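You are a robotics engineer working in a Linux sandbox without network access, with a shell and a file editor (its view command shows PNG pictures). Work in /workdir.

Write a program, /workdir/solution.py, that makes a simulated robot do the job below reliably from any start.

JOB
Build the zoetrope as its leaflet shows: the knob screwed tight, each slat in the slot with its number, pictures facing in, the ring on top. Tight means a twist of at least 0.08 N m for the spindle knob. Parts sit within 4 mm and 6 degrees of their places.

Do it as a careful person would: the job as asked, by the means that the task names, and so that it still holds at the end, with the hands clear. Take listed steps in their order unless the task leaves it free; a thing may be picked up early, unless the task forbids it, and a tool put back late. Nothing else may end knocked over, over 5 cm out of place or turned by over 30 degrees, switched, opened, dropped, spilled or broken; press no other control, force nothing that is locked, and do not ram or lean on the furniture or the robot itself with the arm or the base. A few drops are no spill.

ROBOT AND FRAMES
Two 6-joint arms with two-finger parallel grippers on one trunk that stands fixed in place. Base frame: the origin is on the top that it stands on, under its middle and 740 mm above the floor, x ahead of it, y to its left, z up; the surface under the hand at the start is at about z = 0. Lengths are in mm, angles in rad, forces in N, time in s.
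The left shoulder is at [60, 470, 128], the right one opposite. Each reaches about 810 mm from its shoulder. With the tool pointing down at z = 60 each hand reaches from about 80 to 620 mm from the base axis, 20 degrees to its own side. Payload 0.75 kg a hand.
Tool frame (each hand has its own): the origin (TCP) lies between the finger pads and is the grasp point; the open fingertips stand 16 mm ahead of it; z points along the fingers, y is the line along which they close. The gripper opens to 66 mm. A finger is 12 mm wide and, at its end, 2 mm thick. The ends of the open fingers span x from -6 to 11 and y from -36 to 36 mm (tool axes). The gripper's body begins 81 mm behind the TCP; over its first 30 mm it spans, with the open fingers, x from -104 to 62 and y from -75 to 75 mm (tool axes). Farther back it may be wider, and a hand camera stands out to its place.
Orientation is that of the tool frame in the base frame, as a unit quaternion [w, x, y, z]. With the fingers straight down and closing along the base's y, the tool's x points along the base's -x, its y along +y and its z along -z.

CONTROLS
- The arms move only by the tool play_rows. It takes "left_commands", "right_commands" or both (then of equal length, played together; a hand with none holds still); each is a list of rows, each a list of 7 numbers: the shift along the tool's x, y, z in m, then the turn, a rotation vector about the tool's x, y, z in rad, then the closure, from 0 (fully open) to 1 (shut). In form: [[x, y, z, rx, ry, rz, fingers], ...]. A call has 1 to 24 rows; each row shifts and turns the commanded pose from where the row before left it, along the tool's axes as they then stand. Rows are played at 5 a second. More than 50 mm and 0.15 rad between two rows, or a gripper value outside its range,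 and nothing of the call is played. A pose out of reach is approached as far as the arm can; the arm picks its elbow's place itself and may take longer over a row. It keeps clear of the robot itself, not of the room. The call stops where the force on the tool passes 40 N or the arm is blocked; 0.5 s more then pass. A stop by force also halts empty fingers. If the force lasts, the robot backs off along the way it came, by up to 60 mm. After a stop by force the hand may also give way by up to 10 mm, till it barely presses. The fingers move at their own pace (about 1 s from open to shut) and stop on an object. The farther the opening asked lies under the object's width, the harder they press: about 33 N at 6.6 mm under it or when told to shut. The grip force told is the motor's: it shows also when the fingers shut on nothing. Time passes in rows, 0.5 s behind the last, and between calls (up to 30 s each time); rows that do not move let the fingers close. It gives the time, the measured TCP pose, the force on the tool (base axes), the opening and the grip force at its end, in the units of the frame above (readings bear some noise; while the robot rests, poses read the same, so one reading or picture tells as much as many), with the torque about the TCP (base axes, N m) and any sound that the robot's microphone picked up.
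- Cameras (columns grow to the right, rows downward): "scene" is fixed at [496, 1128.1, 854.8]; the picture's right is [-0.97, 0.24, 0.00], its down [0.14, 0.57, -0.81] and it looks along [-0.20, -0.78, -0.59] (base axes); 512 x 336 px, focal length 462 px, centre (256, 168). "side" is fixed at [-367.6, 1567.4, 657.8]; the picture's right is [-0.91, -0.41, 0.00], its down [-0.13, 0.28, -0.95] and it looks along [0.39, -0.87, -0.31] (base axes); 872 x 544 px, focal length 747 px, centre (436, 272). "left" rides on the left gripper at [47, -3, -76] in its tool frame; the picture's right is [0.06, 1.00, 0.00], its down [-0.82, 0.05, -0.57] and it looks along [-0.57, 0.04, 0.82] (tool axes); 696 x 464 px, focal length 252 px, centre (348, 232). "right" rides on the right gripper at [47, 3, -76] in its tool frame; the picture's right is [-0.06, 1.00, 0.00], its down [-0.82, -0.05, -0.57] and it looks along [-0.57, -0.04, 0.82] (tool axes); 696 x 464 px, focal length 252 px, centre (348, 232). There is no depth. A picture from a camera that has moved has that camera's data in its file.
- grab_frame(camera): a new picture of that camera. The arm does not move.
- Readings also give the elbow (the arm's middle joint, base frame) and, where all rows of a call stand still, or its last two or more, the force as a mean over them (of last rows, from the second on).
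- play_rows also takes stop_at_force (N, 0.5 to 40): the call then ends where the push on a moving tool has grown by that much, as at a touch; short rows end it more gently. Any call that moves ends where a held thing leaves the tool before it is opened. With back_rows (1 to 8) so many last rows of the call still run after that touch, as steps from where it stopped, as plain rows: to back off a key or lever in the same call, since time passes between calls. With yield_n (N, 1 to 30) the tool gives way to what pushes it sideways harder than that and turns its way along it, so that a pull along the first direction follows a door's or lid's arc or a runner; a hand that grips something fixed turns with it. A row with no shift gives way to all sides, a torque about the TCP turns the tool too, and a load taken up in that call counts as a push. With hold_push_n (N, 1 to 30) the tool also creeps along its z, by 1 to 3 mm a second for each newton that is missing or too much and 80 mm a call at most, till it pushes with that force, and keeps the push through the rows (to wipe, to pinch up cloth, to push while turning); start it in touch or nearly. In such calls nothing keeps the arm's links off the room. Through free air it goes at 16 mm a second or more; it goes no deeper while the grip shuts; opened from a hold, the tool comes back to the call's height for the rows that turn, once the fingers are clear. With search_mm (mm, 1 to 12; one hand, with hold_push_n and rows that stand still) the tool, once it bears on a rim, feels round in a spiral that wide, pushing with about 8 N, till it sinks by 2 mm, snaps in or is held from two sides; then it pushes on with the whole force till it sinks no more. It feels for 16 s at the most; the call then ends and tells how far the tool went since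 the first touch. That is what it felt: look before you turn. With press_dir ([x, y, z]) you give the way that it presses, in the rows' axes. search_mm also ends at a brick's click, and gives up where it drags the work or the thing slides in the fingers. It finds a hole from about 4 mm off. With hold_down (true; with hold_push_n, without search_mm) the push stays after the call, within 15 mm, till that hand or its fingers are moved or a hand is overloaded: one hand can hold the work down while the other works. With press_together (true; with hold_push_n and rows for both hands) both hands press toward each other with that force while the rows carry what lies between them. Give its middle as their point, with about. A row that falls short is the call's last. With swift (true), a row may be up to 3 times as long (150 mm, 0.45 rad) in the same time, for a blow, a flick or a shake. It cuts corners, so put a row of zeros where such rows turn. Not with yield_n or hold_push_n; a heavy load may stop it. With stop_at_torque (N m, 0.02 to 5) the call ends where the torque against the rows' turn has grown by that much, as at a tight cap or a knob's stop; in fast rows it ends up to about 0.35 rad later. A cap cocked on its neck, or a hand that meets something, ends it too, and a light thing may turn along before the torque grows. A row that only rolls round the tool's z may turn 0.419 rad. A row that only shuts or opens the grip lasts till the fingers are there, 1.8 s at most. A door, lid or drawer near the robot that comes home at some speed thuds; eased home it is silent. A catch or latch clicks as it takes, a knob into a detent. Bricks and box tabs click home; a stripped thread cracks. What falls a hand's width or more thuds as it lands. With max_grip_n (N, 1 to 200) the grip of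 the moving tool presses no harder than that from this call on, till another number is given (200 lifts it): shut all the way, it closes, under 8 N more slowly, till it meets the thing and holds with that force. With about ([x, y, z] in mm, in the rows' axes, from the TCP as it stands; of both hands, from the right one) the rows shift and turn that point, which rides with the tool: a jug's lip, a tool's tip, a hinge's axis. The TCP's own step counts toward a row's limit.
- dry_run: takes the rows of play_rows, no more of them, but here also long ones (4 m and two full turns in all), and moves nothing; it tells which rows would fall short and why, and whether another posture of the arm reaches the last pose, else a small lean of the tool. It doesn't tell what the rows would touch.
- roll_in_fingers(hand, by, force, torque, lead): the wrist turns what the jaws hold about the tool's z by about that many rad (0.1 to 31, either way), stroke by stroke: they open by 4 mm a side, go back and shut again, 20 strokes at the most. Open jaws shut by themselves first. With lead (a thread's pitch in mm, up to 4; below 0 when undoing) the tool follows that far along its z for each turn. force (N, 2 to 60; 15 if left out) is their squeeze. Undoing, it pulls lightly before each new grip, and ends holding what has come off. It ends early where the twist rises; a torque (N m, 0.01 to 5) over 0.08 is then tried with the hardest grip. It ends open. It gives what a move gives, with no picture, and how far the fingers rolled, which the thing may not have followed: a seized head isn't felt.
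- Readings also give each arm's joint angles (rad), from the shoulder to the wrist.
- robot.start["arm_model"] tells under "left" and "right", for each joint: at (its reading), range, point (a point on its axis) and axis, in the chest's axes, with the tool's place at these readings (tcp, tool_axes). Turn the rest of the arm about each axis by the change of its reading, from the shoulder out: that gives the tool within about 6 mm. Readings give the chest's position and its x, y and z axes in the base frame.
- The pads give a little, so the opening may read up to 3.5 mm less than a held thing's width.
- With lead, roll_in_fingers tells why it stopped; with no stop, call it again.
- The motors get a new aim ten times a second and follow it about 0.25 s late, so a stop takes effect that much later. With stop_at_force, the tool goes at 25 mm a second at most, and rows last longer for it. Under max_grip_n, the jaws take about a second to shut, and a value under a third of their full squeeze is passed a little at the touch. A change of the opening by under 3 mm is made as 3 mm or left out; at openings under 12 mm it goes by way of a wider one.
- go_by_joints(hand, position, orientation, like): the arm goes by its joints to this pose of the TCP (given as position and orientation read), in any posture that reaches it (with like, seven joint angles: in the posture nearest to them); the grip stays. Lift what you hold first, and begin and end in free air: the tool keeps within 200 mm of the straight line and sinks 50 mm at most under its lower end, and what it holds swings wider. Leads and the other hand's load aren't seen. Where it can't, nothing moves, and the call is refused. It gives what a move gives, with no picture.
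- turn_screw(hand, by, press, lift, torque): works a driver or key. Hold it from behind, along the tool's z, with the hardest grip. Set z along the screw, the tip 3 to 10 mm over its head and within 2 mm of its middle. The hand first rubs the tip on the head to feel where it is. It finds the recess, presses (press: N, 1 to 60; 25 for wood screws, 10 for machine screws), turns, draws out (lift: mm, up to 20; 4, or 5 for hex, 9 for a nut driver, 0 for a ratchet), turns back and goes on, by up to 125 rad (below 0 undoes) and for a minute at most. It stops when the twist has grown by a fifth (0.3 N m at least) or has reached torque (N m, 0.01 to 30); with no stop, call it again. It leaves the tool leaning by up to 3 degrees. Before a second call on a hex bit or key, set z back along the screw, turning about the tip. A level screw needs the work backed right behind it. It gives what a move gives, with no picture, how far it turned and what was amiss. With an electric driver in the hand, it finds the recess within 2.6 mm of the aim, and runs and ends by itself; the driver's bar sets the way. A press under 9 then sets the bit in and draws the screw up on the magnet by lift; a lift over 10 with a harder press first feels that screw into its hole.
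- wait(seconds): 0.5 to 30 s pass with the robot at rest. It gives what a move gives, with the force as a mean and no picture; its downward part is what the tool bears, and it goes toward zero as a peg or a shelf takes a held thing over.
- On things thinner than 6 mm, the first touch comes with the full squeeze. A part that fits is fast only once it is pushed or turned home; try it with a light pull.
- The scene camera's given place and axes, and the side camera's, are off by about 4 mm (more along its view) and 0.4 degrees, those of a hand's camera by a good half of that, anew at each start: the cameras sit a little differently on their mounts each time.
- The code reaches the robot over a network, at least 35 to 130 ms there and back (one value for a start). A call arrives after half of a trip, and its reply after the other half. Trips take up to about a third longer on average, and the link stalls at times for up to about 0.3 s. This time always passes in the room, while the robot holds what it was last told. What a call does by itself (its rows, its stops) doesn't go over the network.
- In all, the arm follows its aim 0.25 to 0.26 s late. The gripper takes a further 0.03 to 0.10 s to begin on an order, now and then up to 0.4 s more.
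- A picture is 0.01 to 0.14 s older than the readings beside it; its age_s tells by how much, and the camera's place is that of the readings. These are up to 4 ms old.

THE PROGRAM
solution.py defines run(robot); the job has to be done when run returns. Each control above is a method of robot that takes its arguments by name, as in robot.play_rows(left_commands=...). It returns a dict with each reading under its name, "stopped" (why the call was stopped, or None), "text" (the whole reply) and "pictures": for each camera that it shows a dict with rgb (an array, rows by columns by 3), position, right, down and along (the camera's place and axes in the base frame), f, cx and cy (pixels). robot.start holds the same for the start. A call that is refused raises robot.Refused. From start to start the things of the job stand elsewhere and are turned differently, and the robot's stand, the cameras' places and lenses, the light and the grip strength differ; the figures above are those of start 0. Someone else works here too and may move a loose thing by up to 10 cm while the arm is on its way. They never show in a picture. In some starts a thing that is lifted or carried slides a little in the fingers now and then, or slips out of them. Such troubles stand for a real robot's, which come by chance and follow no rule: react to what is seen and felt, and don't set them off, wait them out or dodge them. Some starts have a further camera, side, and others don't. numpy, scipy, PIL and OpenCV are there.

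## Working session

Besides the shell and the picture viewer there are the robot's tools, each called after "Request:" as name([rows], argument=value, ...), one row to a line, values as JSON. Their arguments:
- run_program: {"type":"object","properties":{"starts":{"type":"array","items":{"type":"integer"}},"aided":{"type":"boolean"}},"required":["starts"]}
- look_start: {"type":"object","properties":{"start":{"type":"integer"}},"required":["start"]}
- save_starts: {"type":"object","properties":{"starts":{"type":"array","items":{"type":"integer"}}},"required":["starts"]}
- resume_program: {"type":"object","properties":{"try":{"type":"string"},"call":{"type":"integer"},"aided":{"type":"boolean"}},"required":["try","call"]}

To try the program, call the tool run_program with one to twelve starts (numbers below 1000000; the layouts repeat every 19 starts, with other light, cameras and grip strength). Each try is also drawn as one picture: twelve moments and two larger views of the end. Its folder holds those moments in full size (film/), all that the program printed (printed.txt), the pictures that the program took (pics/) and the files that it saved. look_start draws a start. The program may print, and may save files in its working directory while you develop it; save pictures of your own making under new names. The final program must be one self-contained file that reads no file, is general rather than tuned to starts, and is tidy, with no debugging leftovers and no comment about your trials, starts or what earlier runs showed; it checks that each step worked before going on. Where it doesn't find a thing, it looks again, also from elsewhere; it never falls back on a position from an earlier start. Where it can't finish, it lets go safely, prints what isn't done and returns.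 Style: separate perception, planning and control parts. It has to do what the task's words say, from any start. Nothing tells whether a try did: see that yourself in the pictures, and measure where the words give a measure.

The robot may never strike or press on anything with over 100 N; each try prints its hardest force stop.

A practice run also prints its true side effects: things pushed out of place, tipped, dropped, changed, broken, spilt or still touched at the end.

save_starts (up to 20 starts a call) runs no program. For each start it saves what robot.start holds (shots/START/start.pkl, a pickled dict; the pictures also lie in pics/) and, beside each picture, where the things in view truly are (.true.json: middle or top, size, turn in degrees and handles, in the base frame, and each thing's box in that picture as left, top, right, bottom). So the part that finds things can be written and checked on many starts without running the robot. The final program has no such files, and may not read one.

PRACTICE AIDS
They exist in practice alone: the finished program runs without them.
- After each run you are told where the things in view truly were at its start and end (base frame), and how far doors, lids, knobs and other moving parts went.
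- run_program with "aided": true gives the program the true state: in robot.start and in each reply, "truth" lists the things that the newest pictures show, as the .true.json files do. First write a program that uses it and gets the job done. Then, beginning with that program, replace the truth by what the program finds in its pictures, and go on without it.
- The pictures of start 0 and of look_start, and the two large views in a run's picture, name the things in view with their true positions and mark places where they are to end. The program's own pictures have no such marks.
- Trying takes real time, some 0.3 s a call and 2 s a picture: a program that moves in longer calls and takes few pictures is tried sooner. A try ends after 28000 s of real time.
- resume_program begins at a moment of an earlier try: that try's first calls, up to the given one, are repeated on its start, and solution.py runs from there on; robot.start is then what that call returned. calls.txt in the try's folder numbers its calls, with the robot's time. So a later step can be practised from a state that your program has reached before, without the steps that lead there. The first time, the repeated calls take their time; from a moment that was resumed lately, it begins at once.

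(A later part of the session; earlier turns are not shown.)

```bash
cd /workdir; cat src/90_job.py src/55_grips.py
```

```text
# ======================================================================================
# The job
# ======================================================================================

class Job:
    """The leaflet's steps in their order, each tried again after a mishap."""

    ORDER = ("bearing", "disc", "spacer", "knob", *NUMBERS, "ring")
    TRIES = 4

    def __init__(self, robot):
        start = robot.start
        chest = pose(start["chest position"], np.array(start["chest axes"]).T)
        self.mishaps, self.done = (Trouble, robot.Refused, ValueError), []
        self.calibration = Calibration({side: Chain(start["arm_model"][side], chest) for side in SIDES})
        self.arms = [Arm(robot, side, self.calibration) for side in SIDES]
        self.scene = Scene(self.calibration)
        self.planner = Planner(self.scene, self.arms)
        self.mover = Mover(self.planner)
        self.lookout = Lookout(self.calibration, self.scene, self.planner, self.mover)
        self.fitter = Fitter(self.calibration, self.scene, self.planner, self.mover, self.lookout)

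    def prepare(self):
        self.lookout.survey()
        self.lookout.read_racks()
        self.lookout.find("ring")
        for name in TUBES:
            with contextlib.suppress(Trouble):
                self.lookout.find(name)
        for place in self.scene.cloths:
            if self.under(place, 1.6 * CLOTH_RADIUS):
                home = self.lookout.cloth_near(place)
                if home is not None and self.under(home, CLOTH_RADIUS):
                    self.uncover(home)
        for name in TUBES:
            if name not in self.scene.places:
                raise Trouble(f"the {name} is nowhere to be seen")

    def under(self, place, radius):
        """The small parts that lie this near a place, or are not found and so may."""
        return [name for name in TUBES
                if name not in self.scene.places or length(self.scene.frame(name)[:3, 3] - place) < radius]

    def uncover(self, home):
        """Takes a cloth off, stands the small parts that lay under or beside it in the open, and lays it back."""
        self.fitter.take_cloth_off(home)
        for name in self.under(home, 2 * CLOTH_RADIUS):
            self.scene.hints.setdefault(name, [home])
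            with contextlib.suppress(Trouble):
                self.lookout.find(name)
                self.attempt(lambda: self.fitter.put_aside(self.fitter.pick(name)))
        try:
            self.fitter.put_cloth_back(home)
        except Trouble as trouble:
            print(f"Not done: {trouble}.")

    def mount(self, name):
        """Puts a part on, unless an earlier try got that far; then secures it and checks it."""
        if name not in self.scene.mounted:
            if name in NUMBERS:
                self.fitter.insert_slat(name)
            elif name == "knob":
                self.fitter.start_knob()
            elif name == "ring":
                self.fitter.lay_ring()
            else:
                self.fitter.slip_on(name)
        if name == "knob":
            self.fitter.tighten_knob()
        elif name == "ring":
            self.fitter.centre_ring()
        if name == "disc":
            self.fitter.check_disc()
        else:
            self.fitter.check_seat(name)

    def attempt(self, step, *arguments):
        for tries_left in reversed(range(self.TRIES)):
            try:
                return step(*arguments)
            except self.mishaps:
                for arm in self.arms:
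                    with contextlib.suppress(*self.mishaps):
                        self.fitter.get_clear(arm)
                if not tries_left:
                    raise

    def build(self):
        for arm in self.arms:
            self.attempt(self.lookout.calibrate_mount, arm)
        self.attempt(self.prepare)
        for name in self.ORDER:
            self.attempt(self.mount, name)
            self.done.append(name)

    def withdraw(self):
        """Puts down what is still held and takes both hands clear."""
        for step, arm in itertools.product((self.fitter.put_back, self.mover.park), self.arms):
            with contextlib.suppress(*self.mishaps):
                self.attempt(step, arm)


def run(robot):
    job = Job(robot)
    try:
        job.build()
        print("The zoetrope is built.")
    except job.mishaps as trouble:
        undone = [title(name) for name in job.ORDER if name not in job.done]
        print(f"Stopped: {trouble}. Not done: {', '.join(undone)}.")
    finally:
        job.withdraw()


# ======================================================================================
# Planning: grips, and where to put things
# ======================================================================================

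STAND_OFF = 45.0
YAWS = np.arange(-180, 180, 15) * DEG
Grip = namedtuple("Grip", "arm hold gap")     # hold: the tool's pose in the part's frame


def grip_width(name):
    if name in TUBES:
        return 2 * TUBES[name].radius
    widths = {"foot": 2 * SPINDLE_RADIUS, "disc": 2 * HUB_RADIUS, "ring": RING_RADIUS + 1 - RING_INNER}
    return widths.get(name, SLAT_THICKNESS)


def pinch(point, axes, depth, middle=PAD_MIDDLE):
    """The tool's pose with a point between its pads, so deep behind the fingertips."""
    return pose(point, axes) @ pose((-middle, 0, depth - FINGER_TIP))


def tube_grips(name, frame):
    """(cost, pose) of the ways to take a small part by its round wall; a lying one so that it can be stood up."""
    def overreach(lean, depth, under):
        return max(0, 1.5 + 5 * abs(math.sin(lean)) + depth * math.cos(lean) - under)

    radius, height = TUBES[name][:2]
    centre, lying = middle_of(name, frame), tilt_of(frame) > 45 * DEG
    under = radius if lying else height / 2
    if lying:
        ways = itertools.product(heading(frame[:3, 2]) + np.array([0, math.pi]), np.array([55, 48, 42, -35]) * DEG)
    else:
        ways = itertools.product(YAWS, np.array([0, 20, 32, 44, 54, -20, -32]) * DEG)
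    for yaw, lean in ways:
        depth = np.clip((under - 1.5 - 5 * abs(math.sin(lean))) / math.cos(lean), 3, 8)
        point, axes = centre + overreach(lean, depth, under) * Z, tool_axes(yaw, lean)
        if lying:
            point -= overreach(math.pi / 2 - abs(lean), depth, height / 2) * np.sign(lean) * toward(yaw)
        else:
            axes = turn_onto(Z, frame[:3, 2]) @ axes
        middle = 0 if name == "knob" and not lean else PAD_MIDDLE
        yield (0 if lying or not lean else 3 + 2 * lean ** 2), pinch(point, axes, depth, middle)


def grips(name, frame):
    """(cost, pose) of the ways to take a part."""
    if name in TUBES:
        return list(tube_grips(name, frame))
    if name == "ring":
        wall = (RING_RADIUS + 1 + RING_INNER) / 2
        holds = [pinch(wall * toward(yaw) + 3 * Z, tool_axes(yaw + sign * math.pi / 2), 0)
                 for yaw in YAWS for sign in (1, -1)]
    elif name in NUMBERS:
        holds = [pinch(SLAT_HEIGHT * Z, tool_axes(sign * math.pi / 2), 17) for sign in (1, -1)]
    elif name == "foot":
        return [(3 * lean, frame @ pinch(62 * Z, tool_axes(yaw, lean), 8))
                for yaw in YAWS for lean in np.array([0, 14, 28]) * DEG]
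    else:
        holds = [pinch(12 * Z, tool_axes(yaw), 0) for yaw in YAWS]
    return [(0, frame @ hold) for hold in holds]


def work_seat(planner):
    """The place on the disc's rim at which both hands set slats in best; x points outward."""
    def cost(seat):
        options = [(0, tool, 25 * seat[:3, 0]) for _, tool in grips(1, seat)]
        return max(planner.best_pose(arm, options, room, 25)[0] for arm in planner.arms) + 0.05 * seat[0, 0]

    scene = planner.scene
    room = Room(scene, planner.cloud(scene.mounted), hand_hulls(20))
    rim_top = pose(SLOT_RADIUS * X + (SEATS["disc"] + RIM_TOP) * Z)
    return min((pose(scene.axis, turn(angle * Z)) @ rim_top for angle in YAWS), key=cost)


def turn_to_work(planner, number):
    """How far the disc has to turn to bring a slot to the work place."""
    return wrapped(heading(work_seat(planner)[:3, 0]) - heading(planner.scene.seat(number)[:3, 0]))


def choose_grip(planner, name):
    """The hand and the hold that make a part easiest to take and to mount."""
    def onward(arm, hold):
        if name in NUMBERS:
            return planner.effort(arm, work @ hold)
        if name == "disc":
            on_spindle = pose(scene.axis + SPINDLE_TOP * Z, work[:3, :3] @ turn(30 * DEG * Z))
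            return min(3, planner.effort(arm, on_spindle @ hold))
        return max((planner.effort(arm, pose(spot, frame[:3, :3]) @ hold) for spot in way), default=0)

    scene, best = planner.scene, (math.inf, None)
    frame, work, way = scene.frame(name), work_seat(planner), way_to_better_site(planner) if name == "foot" else []
    sunk = scene.floor(frame[:3, 3]) - carry(frame, np.concatenate(bodies(name)))[:, 2].min()
    frame = shifted(frame, max(0, sunk) * Z)
    for arm, spare in itertools.product([arm for arm in planner.arms if not arm.load], (22, 12)):
        gap = grip_width(name) + spare
        options = [(cost + 6 / spare + onward(arm, inverse(frame) @ tool), tool, STAND_OFF * Z)
                   for cost, tool in grips(name, frame)]
        cost, tool = planner.best_pose(arm, options, planner.room(arm, gap, [name], other_hand=False))
        if cost < best[0]:
            best = cost, Grip(arm, inverse(frame) @ tool, gap)
    if best[1] is None:
        raise Trouble(f"no hand can take the {title(name)}")
    return best[1]


def choose_centring(planner, offset):
    """The grip on the ring, where it belongs, whose fingers close along its offset and so push it back."""
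    seat, best = planner.scene.seat("ring"), (math.inf, None)
    gap = grip_width("ring") + 14 + 2 * length(offset)
    options = [(20 * (tool[:3, 0] @ unit(offset)) ** 2, tool, STAND_OFF * Z) for _, tool in grips("ring", seat)]
    for arm in planner.arms:
        cost, tool = planner.best_pose(arm, options, planner.room(arm, gap, planner.scene.mounted, other_hand=False))
        if cost < best[0]:
            best = cost, Grip(arm, inverse(seat) @ tool, gap)
    if best[1] is None:
        raise Trouble("no hand can centre the ring")
    return best[1]


def choose_placing(planner, arm, place, turn_cost=0.0):
    """(cost, frame) of the part in hand standing at a place, turned as suits the arm best."""
    options = [(turn_cost * yaw ** 2, place @ pose(axes=turn(yaw * Z)) @ inverse(arm.in_hand), 35 * Z) for yaw in YAWS]
    room = Room(planner.scene, planner.cloud([arm.load, *planner.scene.mounted]), hand_hulls(arm.gap + 16))
    cost, tool = planner.best_pose(arm, options, room)
    return cost, None if tool is None else tool @ arm.in_hand


def spot_gaps(planner, spots, but=()):
    """How far each spot on the table is from the nearest thing or board's edge."""
    edges = [carry(board, BOARD_EDGES) for board in planner.scene.boards.values()]
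    cloud = np.concatenate([planner.cloud(but), *edges])
    return cKDTree(cloud[cloud[:, 2] < 150, :2]).query(np.asarray(spots)[..., :2])[0]


def free_spots(planner, arm, room):
    """Spots in a hand's easy reach with this much room round them, the handiest first."""
    middle = arm.chain.shoulder * (1, 1, 0) + 330 * toward(-np.sign(arm.chain.shoulder[1]) * 0.6)
    spots = box(np.arange(-220, 161, 20), np.arange(-200, 201, 20), [0])
    spots = middle + spots[np.argsort(np.linalg.norm(spots, axis=1), kind="stable")]
    return spots[(spot_gaps(planner, spots) > room) & (np.abs(spots[:, 1]) < abs(arm.chain.shoulder[1]) - room / 2)]


def choose_spot(planner, arm):
    """The frame in which to stand the part in hand on a free spot."""
    radius = np.linalg.norm(np.concatenate(bodies(arm.load))[:, :2], axis=1).max()
    drop = max(0, 1 - carry(inverse(arm.in_hand), hand_hulls(arm.gap)[0])[:, 2].min())      # the fingers may stand out
    best = math.inf, None
    for spot in free_spots(planner, arm, radius + 30):
        option = choose_placing(planner, arm, pose(spot + (planner.scene.floor(spot) + drop) * Z))
        best = min(best, option, key=lambda each: each[0])
        if best[0] < 2:
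            return best[1]
    if best[1] is None:
        raise Trouble(f"there is no room to put the {title(arm.load)} down")
    return best[1]


def choose_cloth_way(planner, arm, start, goal):
    """A hand's poses at both ends for carrying a cloth unturned; the fingertips stay above any part under it."""
    def best(place, yaw):
        point = place + (planner.scene.floor(place) + 17) * Z
        options = [(3 * lean ** 2, pinch(point, tool_axes(yaw, lean), 0), CLOTH_HANG * Z)
                   for lean in np.arange(0, 41, 8) * DEG]
        return planner.best_pose(arm, options, room)

    room = Room(planner.scene, planner.cloud(["cloth", *TUBES]), hand_hulls(FULL_GAP))
    ways = [(best(start, yaw), best(goal, yaw)) for yaw in YAWS]
    (_, first), (_, second) = min(ways, key=lambda way: way[0][0] + way[1][0])
    if first is None or second is None:
        raise Trouble("the cloth is out of reach")
    return first, second


def way_to_better_site(planner):
    """Spots through which to slide the foot, ending where both hands reach it clearly better; none if all is well."""
    def cost(spots):
        reach = np.max([np.linalg.norm((spots - arm.chain.shoulder)[..., :2], axis=-1) for arm in planner.arms], 0)
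        return reach + 0.15 * np.linalg.norm(spots - start, axis=-1)

    def open_from(first, spots):
        shares = np.linspace(0, 1, 12)[:, None]
        gaps = spot_gaps(planner, first + shares[..., None] * (spots - first), planner.scene.mounted) - FOOT_RADIUS
        return spots[(gaps > np.minimum(18, gaps[0] - 2 + 30 * shares)).all(0)]

    start, sites = planner.scene.axis, box(np.arange(235, 340, 5), np.arange(-60, 100, 5), [0])
    sites = sites[cost(sites) < cost(start) - 15]
    ways = [[site] for site in open_from(start, sites)]
    ways += [[via, site] for via in open_from(start, start + 35 * rim(8)) for site in open_from(via, sites)]
    return min(ways, key=lambda way: cost(way[-1]) + 15 * len(way) + 0.01 * length(way[-1] - way[0]), default=[])


def title(name):
    return f"slat {name}" if name in NUMBERS else name


def choose_turning(planner, angle):
    """The grip, on the disc's rim or on a slat in it, for turning it by this angle; and the width that it takes."""
    scene, best = planner.scene, (math.inf, None, None)
    disc, onward = scene.frame("disc"), turned_about(scene.axis, angle * Z)
    for arm, number in itertools.product([arm for arm in planner.arms if not arm.load], NUMBERS):
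        seated = number in scene.mounted
        width = SLAT_THICKNESS if seated else DISC_RADIUS - RIM_INNER
        tip = (0, 0, SLAT_HEIGHT - SLOT_DEPTH - 17) if seated else ((DISC_RADIUS + RIM_INNER) / 2 - SLOT_RADIUS, 0, -6)
        tools = [disc @ slot_frame(number) @ pinch(tip, tool_axes(sign * math.pi / 2), 0) for sign in (1, -1)]
        options = [(planner.effort(arm, onward @ tool), tool, STAND_OFF * Z) for tool in tools
                   if abs(wrapped(heading(-tool[:3, 0]) - heading(tool[:3, 3] - arm.chain.shoulder)) + angle) < 2.6]
        cost, tool = planner.best_pose(arm, options, planner.room(arm, width + 14, ["disc", number], other_hand=False))
        if cost < best[0]:
            best = cost, Grip(arm, inverse(disc) @ tool, width + 14), width
    if best[1] is None:
        raise Trouble("no hand can turn the disc")
    return best[1:]
```

```bash
cd /workdir; cat src/70_look.py
```

```text
# ======================================================================================
# Perception: going to look
# ======================================================================================

class Lookout:
    """Finds things with the hands' cameras and keeps the scene up to date."""

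    # The right hand's places: heading from its shoulder, radius, height, lean. The left hand's mirror them.
    SURVEY = ((72, 340, 320, 10), (52, 240, 320, -10), (5, 190, 320, -5), (0, 400, 320, 10), (28, 400, 340, 22),
              (18, 290, 240, 32))
    FURTHER = ((100, 260, 300, -10), (45, 300, 260, 0), (-25, 250, 300, 0), (-12, 440, 260, 20), (12, 460, 260, 20),
               (50, 440, 300, 5))
    STUDY = ((0, 0, 250), (35, 18, 220), (-35, -8, 220))    # swing, lean, distance
    LOOSE = {"foot": spread(0.01 * DEG, (60, 60, 0.1)), "disc": spread(np.array([5, 5, 20]) * DEG, (60, 60, 4))}
    MOVED = spread(np.array([0.7, 0.7, 20]) * DEG, (60, 60, 0.5))
    LIKELY, SURE = 0.45, 0.75       # the share of a part's outline that a picture bears out
    ENOUGH = {"foot": 0.58, "disc": 0.7}    # the same for a landmark to be learnt from

    def __init__(self, calibration, scene, planner, mover):
        self.calibration, self.scene, self.planner, self.mover = calibration, scene, planner, mover
        self.dial_read = False

    def look_at(self, arm, point, distance, **options):
        """A view of a point, or None where the hand cannot get one."""
        tool = self.planner.viewpoint(arm, point, distance, **options)
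        if tool is None:
            return None
        if not arm.load:
            arm.set_gap(FULL_GAP)
        try:
            self.mover.travel(arm, tool)
        except Trouble:
            return None
        return arm.look()

    def look_by_nearest(self, point, distance, swing):
        """A view of a point from the nearest free hand that can get one, or None."""
        views = (self.look_at(arm, point, distance, swing=swing) for arm in self.mover.nearest(point))
        return next((view for view in views if view is not None), None)

    def stations(self, arm, places):
        """Takes a hand to each of some places above the table in turn."""
        for swing, radius, height, lean in places:
            yaw = -np.sign(arm.chain.shoulder[1]) * swing * DEG
            tool = pose(arm.chain.shoulder * (1, 1, 0) + radius * toward(yaw) + height * Z, tool_axes(yaw, lean * DEG))
            if self.planner.effort(arm, tool) < math.inf and self.planner.room(arm, other_hand=False).gap(tool) > 15:
                self.mover.travel(arm, tool)
                yield tool

    def sweep(self, arm, places):
        return [arm.look() for _ in self.stations(arm, places)]

    def calibrate_mount(self, arm):
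        """Finds how a camera sits on its hand from the open fingers, before other backgrounds if they show badly."""
        fits = []
        for _ in itertools.chain([arm.tool], self.stations(arm, self.SURVEY)):
            fits.append(fit_fingers(View(arm.picture(), self.calibration.mount(arm.side))))
            if fits[-1].share > 0.9:
                break
        self.calibration.observe_fingers(arm.side, max(fits, key=lambda fit: fit.share))

    def survey(self):
        """Calibrates both arms and notes where everything is."""
        views = []
        for arm in self.mover.arms:
            for places in (self.SURVEY, self.FURTHER):
                own = self.sweep(arm, places)
                for name, view in itertools.product(("disc", "foot"), own):
                    self.sight(view, name)
                views += own
                self.note_furniture(views)
                if arm.side in self.scene.boards:
                    break
            else:
                raise Trouble(f"the {arm.side} rack is nowhere to be seen")
            if "disc" in self.scene.landmarks and self.mover.nearest(self.scene.frame("disc")[:3, 3])[0] is arm:
                self.study(arm, "disc")
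            self.study(arm, "foot")
        self.note_furniture(views)
        if "disc" not in self.scene.landmarks:
            self.find("disc")
        for name in ("ring", *TUBES):
            self.scene.hints[name] = self.candidates(views, name)
            if name == "ring" and self.scene.hints[name]:
                self.scene.places[name] = pose(self.scene.hints[name][0])
        self.scene.cloths = self.cloths_in(views)

    def note_furniture(self, views):
        disc = [carry(frame, bodies(name)[0]) for name, frame in self.scene.landmarks.items() if name == "disc"]
        views = [self.calibration.refresh(view).without(disc) for view in views]
        for side, sign in zip(SIDES, (1, -1)):
            board = spot_board([view for view in views if view.side == side] or views, sign)
            if board is not None:
                self.scene.boards[side] = board
                self.scene.places.update({(side, i): board @ place for i, place in enumerate(RACK_PLACES)})
        leaflet = spot_leaflet(views)
        if leaflet is not None:
            self.scene.places["leaflet"] = leaflet

    def study(self, arm, name, looks=STUDY):
        """Looks at a landmark from several sides, till the arm's calibration foretells the last picture."""
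        for _ in range(3):
            if self.scene.frame(name) is None:
                self.find(name)
            for swing, lean, distance in looks:
                before = self.scene.frame(name)
                view = self.look_at(arm, before[:3, 3] + 20 * Z, distance, swing=swing * DEG, lean=lean * DEG)
                seen = view is not None and self.sight(view, name)
            if seen and length(self.scene.frame(name)[:3, 3] - before[:3, 3]) < 3 and self.calibration.misfit < 25:
                return
            self.calibration.distrust(arm.side)
            if not seen:
                self.find(name)
        raise Trouble(f"the {arm.side} hand's pictures of the {name} do not agree")

    # ----- the foot and the disc

    def unhidden(self, view, name):
        """The view without what the hands hold, the other hand and the parts that are mounted on a landmark."""
        hulls = [carry(arm.load_frame, body) for arm in self.mover.arms if arm.load for body in bodies(arm.load)]
        hulls += [carry(arm.tool, hull) for arm in self.mover.arms if arm.side != view.side
                  for hull in hand_hulls(arm.gap)]
        if name == self.scene.base and name in self.scene.landmarks:
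            above = self.scene.mounted[self.scene.mounted.index(name) + 1:]
            hulls += [carry(self.scene.frame(part), body) for part in above for body in bodies(part)]
        return view.without(hulls, 3)

    def marks(self, view, name):
        """A landmark's rough pose in a view, with some of its points and their pixels; or None."""
        if name == "disc":
            return spot_disc(view, SEATS[name] if name in self.scene.mounted else BOARD_TOP)
        rough, middle = spot_foot([view]), FOOT_RIM * Z[None]
        return None if rough is None else (rough, middle, view.project(carry(rough, middle)))

    def learn(self, view, name, marks):
        """Fits a landmark near where it is expected and gives the fit to the calibration."""
        expected = self.scene.landmarks[name]
        covariance, guesses = self.calibration.doubt(view, expected[:3, 3], name), [expected]
        if marks:
            rough, points, pixels = marks
            slots = round(wrapped(heading(expected[:3, 0]) - heading(rough[:3, 0])) / (30 * DEG))
            guesses.append(fit_points(view, points @ turn(slots * 30 * DEG * Z), pixels, expected, covariance))
        if name == "disc":
            angles = np.array([-13, -8, -3, 3, 8, 13]) * DEG
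            guesses += [expected @ pose(axes=turn(angle * Z)) for angle in angles if angle ** 2 < 9 * covariance[2, 2]]
        fit = best_fit([self.unhidden(view, name)], self.scene.shape(name), expected, covariance, guesses,
                       (5, 3, 2, 1.5, 1.5))
        return fit.share > self.ENOUGH[name] and fit.count > 45 and self.calibration.observe(view, name, fit)

    def elsewhere(self, view, name, marks):
        """Poses that a landmark may have where it is not as expected."""
        before = self.scene.landmarks.get(name)
        places = [marks[0][:3, 3]] if marks else []
        if name == self.scene.base and "knob" in self.scene.mounted:
            places += [place for place, _ in spot_tubes([view], TUBES["knob"], lambda points: SEATS["knob"])[:3]]
        if before is None or name not in self.scene.mounted:
            return [marks[0]] if marks else []
        return [shifted(before, (place - before[:3, 3]) * (1, 1, 0)) for place in places]

    def sight(self, view, name):
        """Learns from a landmark in a view, also where it has been moved. False where it doesn't show."""
        marks = self.marks(self.unhidden(self.calibration.refresh(view), name), name)
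        before, covariance = self.scene.landmarks.get(name), self.calibration.covariance.copy()
        if before is None or not self.learn(view, name, marks):
            doubt = self.MOVED if name == self.scene.base == "disc" else self.LOOSE[name]
            for guess in self.elsewhere(view, name, marks):
                self.calibration.set_landmark(name, guess, doubt)
                if self.learn(view, name, marks):
                    self.dial_read &= name != "disc"
                    break
            else:
                self.calibration.covariance = covariance
                self.scene.landmarks.pop(name, None)
                if before is not None:
                    self.scene.landmarks[name] = before
                return False
        if name == "disc":
            self.heed_dial(view)
        return True

    def heed_dial(self, view):
        """Turns the disc's frame to its numbers: by whole slots, or as read where the slots have misled."""
        angle = read_dial(self.calibration.refresh(view), self.scene.landmarks["disc"])
        if angle is not None:
            rest = wrapped(angle, 30 * DEG)
            if abs(rest) < 2.5 * DEG:
                angle -= rest
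            else:
                self.calibration.loosen("disc", spread(1.5 * DEG * Z, 0))
            self.scene.landmarks["disc"] = self.scene.landmarks["disc"] @ pose(axes=turn(angle * Z))
            self.dial_read = True

    def confirm_base(self, arm, view=None):
        """Makes sure where the spindle is: from a view at hand, from a free hand or by a search. Gives the view."""
        name = self.scene.base

        def confirms(view):
            return view is not None and self.sight(view, name) and (self.dial_read or arm.load not in NUMBERS)

        if confirms(view):
            return view
        for each, (distance, swing) in itertools.product(self.mover.nearest(self.scene.axis), ((260, 0), (320, 0.6))):
            view = self.look_at(each, self.scene.frame(name)[:3, 3], distance, swing=swing,
                                lean=30 * DEG if arm.load else 10 * DEG)
            if confirms(view):
                return view
        view = self.find(name)
        if not confirms(view):
            raise Trouble("the numbers on the disc cannot be read")
        return view

    # ----- loose parts

    def candidates(self, views, name):
        """Places at which the ring or a small part may be."""
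        if name == "ring":
            return [frame[:3, 3] for frame in [spot_ring(views)] if frame is not None]
        hulls = self.scene.hulls(but=[name])
        views = [self.calibration.refresh(view).without(hulls, 3) for view in views]
        return [place for place, _ in spot_tubes(views, TUBES[name], self.scene.floor)]

    def likeliest(self, view, name):
        """How well the best match for the ring or a small part explains a close view, and its frame."""
        best = 0, None
        for place in [] if view is None else self.candidates([view], name)[:3]:
            if name == "ring":
                fit = fit_outline([view], ring_outline, pose(place), spread(4 * DEG, (6, 6, 5)), (8, 5, 3, 2, 1.5))
                best = fit.share * min(1, fit.count / 100), fit.pose
            elif length(place - view.eye) < 280 and best[0] < self.SURE:
                best = max(best, fit_tube(view, TUBES[name], place), key=lambda option: option[0])
        return best

    def recognise(self, name, place, swing):
        """Looks at a place from close by, and from another side if in doubt. Gives the view if the thing is there."""
        distance = 170 if name in TUBES else 260
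        view = self.look_by_nearest(place + 10 * Z, distance, swing)
        if name in self.LOOSE:
            return view if view is not None and self.sight(view, name) else None
        score, frame = self.likeliest(view, name)
        if self.LIKELY < score < self.SURE:
            first, view = frame, self.look_by_nearest(frame[:3, 3], distance, swing - 1.1)
            score, frame = self.likeliest(view, name)
            if score > self.LIKELY and length(middle_of(name, frame) - middle_of(name, first)) < 5:
                score = self.SURE
        if score < self.SURE:
            return None
        self.scene.places[name] = frame
        for side, board in self.scene.boards.items():
            self.scene.boards[side] = fit_outline([view.without(self.scene.hulls())], board_outline, board,
                                                  spread((1e-4, 1e-4, 0.5 * DEG), (3, 3, 0.1)), (8, 5, 3, 2)).pose
        return view

    def searches(self, name):
        """Lists of places to inspect, from ever wider searches."""
        hints = self.scene.hints.pop(name, [])
        yield hints
        for arm in self.mover.nearest(hints[0] if hints else 0 * Z):
            looks = [functools.partial(self.sweep, arm, places) for places in (self.SURVEY, self.FURTHER)]
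            if hints:
                looks.insert(0, lambda: [self.look_at(arm, hints[0], 320, swing=swing) for swing in (0.6, -0.6)])
            for look in looks:
                views = [view for view in look() if view is not None]
                if name in self.LOOSE:
                    yield [self.scene.frame(name)[:3, 3] for view in views if self.sight(view, name)][-1:]
                elif views:
                    yield self.candidates(views, name)

    def find(self, name):
        """Looks for a thing till it is seen from close by; gives that view."""
        if name in NUMBERS:
            return self.read_racks()
        if name in self.scene.mounted:
            self.scene.hints[name] = [frame[:3, 3] for frame in [self.scene.frame(name)] if frame is not None]
        else:
            self.scene.forget(name)
        tried = []
        for place in itertools.chain.from_iterable(self.searches(name)):
            earlier = sum(length(place - other) < 25 for other in tried)
            if earlier < 2:
                tried.append(place)
                view = self.recognise(name, place, 0.8 * earlier)
                if view is not None:
                    return view
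        raise Trouble(f"the {name} is nowhere to be seen")

    def refit(self, view, name):
        """Refines a loose part's pose from just above it. False where it isn't there."""
        if name in self.LOOSE:
            return self.sight(view, name)
        expected = self.scene.frame(name)
        lying = tilt_of(expected) > 45 * DEG
        covariance = spread(np.array([0.7, 0.7, 4 if lying else 0.7]) * DEG, (2.5, 2.5, 0.6 if name in TUBES else 1))
        fit = best_fit([view], self.scene.shape(name), expected, covariance, jogged(expected, 3), (5, 3, 2, 1.5))
        if fit.share < 0.5 or fit.count < 12:
            return False
        self.scene.places[name] = fit.pose
        return True

    def read_rack(self, arm, along, distance):
        """Looks at a rack from a place along it. Gives each slat's frame and how well it matches each number."""
        board = self.scene.boards[arm.side]
        point = carry(board, (0, along, 55))
        view = self.look_at(arm, point, distance, swing=heading(board[:3, 0]) - heading(point - arm.chain.shoulder),
                            lean=38 * DEG, row=115)
        if view is None:
            return []
        rack = fit_rack(view, board, 0)
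        if rack.share < 0.6 and 1 not in self.scene.mounted:
            rack = fit_rack(view, board, 60)
        if rack.share >= 0.6:
            self.scene.boards[arm.side] = pose(rack.pose[:3, 3] * (1, 1, 0), turn(heading(rack.pose[:3, 0]) * Z))
        slats = [fit_outline([view], self.scene.shape(1), rack.pose @ place, spread(1.2 * DEG, (0.7, 0.7, 0.3))).pose
                 for place in RACK_PLACES]
        return [(slat, read_slat(view, slat)) for slat in slats]

    def read_racks(self):
        """Finds the slats that stand in the racks and reads their numbers, from more places while some are missing."""
        wanted = np.array([number for number in NUMBERS if number not in self.scene.mounted])
        frames, scores = {}, {}
        for alongs, distance in (((-60, 60), 230), ((110, 0, -110), 200)):
            for arm, along in itertools.product(self.mover.arms, alongs):
                for i, (frame, reading) in enumerate(self.read_rack(arm, along, distance)):
                    place = arm.side, i
                    if abs(RACK_PLACES[i][1, 3] - along) < 80 or place not in frames:
                        frames[place] = frame
                    scores[place] = np.maximum(scores.get(place, 0), reading[wanted - 1])
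            table, places = np.reshape(list(scores.values()), (-1, len(wanted))), list(frames.values())
            pairs = zip(*linear_sum_assignment(table, maximize=True))
            found = {int(wanted[column]): places[row] for row, column in pairs
                     if table[row, column] > max(0.7, table[row].max() - 0.05)}
            if len(found) == len(wanted):
                break
        if not found:
            raise Trouble("no slat can be read in the racks")
        for name in [name for name in self.scene.places if name in NUMBERS or isinstance(name, tuple)]:
            del self.scene.places[name]
        self.scene.places.update(found)

    # ----- cloths

    def cloths_in(self, views):
        """The middles of the crumpled cloths that some views show."""
        hulls = self.scene.hulls(but=["cloth", *TUBES]) + [carry(board, BOARD) for board in self.scene.boards.values()]
        hulls += FIXTURES + [hull + arm.chain.shoulder * (1, 1, 0) for arm in self.mover.arms for hull in ARM_BASE]
        seen, middles = [middle for view in views for middle in spot_cloths(view.without(hulls, 4))], []
        while seen:
            middles.append(np.median([each for each in seen if length(each - seen[0]) < CLOTH_RADIUS], 0))
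            seen = [each for each in seen if length(each - seen[0]) >= CLOTH_RADIUS]
        return middles

    def cloth_near(self, place):
        """The middle of the cloth at a place as it shows from above, or None."""
        views = [self.look_by_nearest(place + CLOTH_HEIGHT / 2 * Z, 330, swing) for swing in (0, -0.4)]
        middles = self.cloths_in([view for view in views if view is not None])
        return next((middle for middle in middles if length(middle - place) < 1.5 * CLOTH_RADIUS), None)

    # ----- what a hand holds

    def check_load(self, arm, *others):
        """Measures how a part lies in the hand, from its own camera and any other views. Gives its own view."""
        view, name = arm.look(), arm.load
        hand = [carry(view.tool, hull) for hull in hand_hulls(arm.gap)]
        views = [view] + [self.calibration.refresh(other).without(hand, 3) for other in others]
        start, pads = view.tool @ arm.as_taken, view.tool @ pose((PAD_MIDDLE, 0, 8))

        def play(pivot, slide):
            return spread_in(pads, np.array([0.5, pivot, 0.6]) * DEG, (slide, 0.4, 0.8 * slide), start[:3, 3])

        if name in NUMBERS:
            start = fit_points(view, *slat_tips(view, start), start, 4 * play(0.25, 4.5))
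            fit = fit_outline(views, lambda eye: slat_outline(eye, 0, 66), start, play(0.4, 0.5))
        else:
            shape = self.scene.shape(name)
            if name in TUBES:
                shape = functools.partial(tube_outline, tube=TUBES[name]._replace(contrast=ANY_STEP))
            guesses = [shifted(start, pads[:3, :3] @ slide) for slide in box((0, -2.5, 2.5, -5, 5), [0], (0, 4))]
            fit = best_fit(views, shape, start, play(1.5, 2.2), [arm.load_frame, *guesses], (5, 3, 2, 1.5))
        if fit.share > 0.5:
            arm.in_hand = inverse(view.tool) @ fit.pose
        return view

    def check_slat_face(self, arm):
        """Measures from the other hand how far a slat has swung in the fingers; its own camera sees it edge-on."""
        other, start = self.mover.other(arm), arm.load_frame
        middle, pads = carry(start, SLAT_HEIGHT / 2 * Z), arm.tool @ pose((PAD_MIDDLE, 0, 8))
        swing = 0.6 * wrapped(heading(start[:3, 0]) - heading(middle - other.chain.shoulder))
        view = self.look_at(other, middle, 200, swing=swing, lean=40 * DEG)
        if view is not None:
            view = view.without([carry(arm.tool, hull) for hull in hand_hulls(arm.gap)], 3)
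            covariance = spread_in(pads, np.array([0.5, 8, 0.6]) * DEG, (4, 1, 4), start[:3, 3])
            guesses = [turned_about(pads[:3, 3], pads[:3, 1] * angle * DEG) @ shifted(start, -drop * Z)
                       for angle in range(-12, 13, 4) for drop in (0, 5)]
            fit = best_fit([view], slat_outline, start, covariance, guesses, (5, 3, 2, 1.5))
            if fit.share > 0.7:
                change = twist_between(arm.in_hand, inverse(arm.tool) @ fit.pose)
                arm.in_hand = arm.as_taken = twisted(arm.in_hand, change * (0, 1, 0, 1, 0, 1))

    # ----- what is mounted

    def fit_at_seat(self, view, name):
        seat, shape = self.scene.seat(name), self.scene.shape(name)
        if name in TUBES:
            covariance = spread(1 * DEG, (1, 1, 3))
            shape = functools.partial(tube_outline, tube=TUBES[name]._replace(contrast=ANY_STEP))
            if TUBES[name].bore:
                view = view.without([self.scene.axis + drum(BORE, SEATS[name] + TUBES[name].height, SPINDLE_TOP, 8)])
        else:
            covariance = spread(3 * DEG, (3, 3, 5)) if name == "ring" else spread(np.array([2, 2, 1]) * DEG, (1, 1, 3))
        guesses = [shifted(seat, rise * Z) for rise in (0, 4, 8)]
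        return best_fit([view], shape, seat, covariance, guesses, (5, 3, 2, 1.5))

    def offset_from_seat(self, first, name, allowed):
        """The shift from a part's seat to where it shows, or None. It looks from more sides while that is too much."""
        offsets = []
        for arm, swing in [(first, None), *itertools.product((first, self.mover.other(first)), (0, 0.7, -0.7))]:
            middle = middle_of(name, self.scene.seat(name))
            view = arm.look() if swing is None else self.look_at(arm, middle, 200, swing=swing, lean=25 * DEG)
            if view is not None:
                self.sight(view, self.scene.base)
                fit = self.fit_at_seat(self.calibration.refresh(view), name)
                if fit.share > self.LIKELY and fit.count > 10:
                    offsets.append(middle_of(name, fit.pose) - middle_of(name, self.scene.seat(name)))
                    if length(offsets[-1] / allowed) < 1:
                        return offsets[-1]
            if len(offsets) == 4:
                break
        return np.median(offsets, 0) if len(offsets) > 1 else None
```

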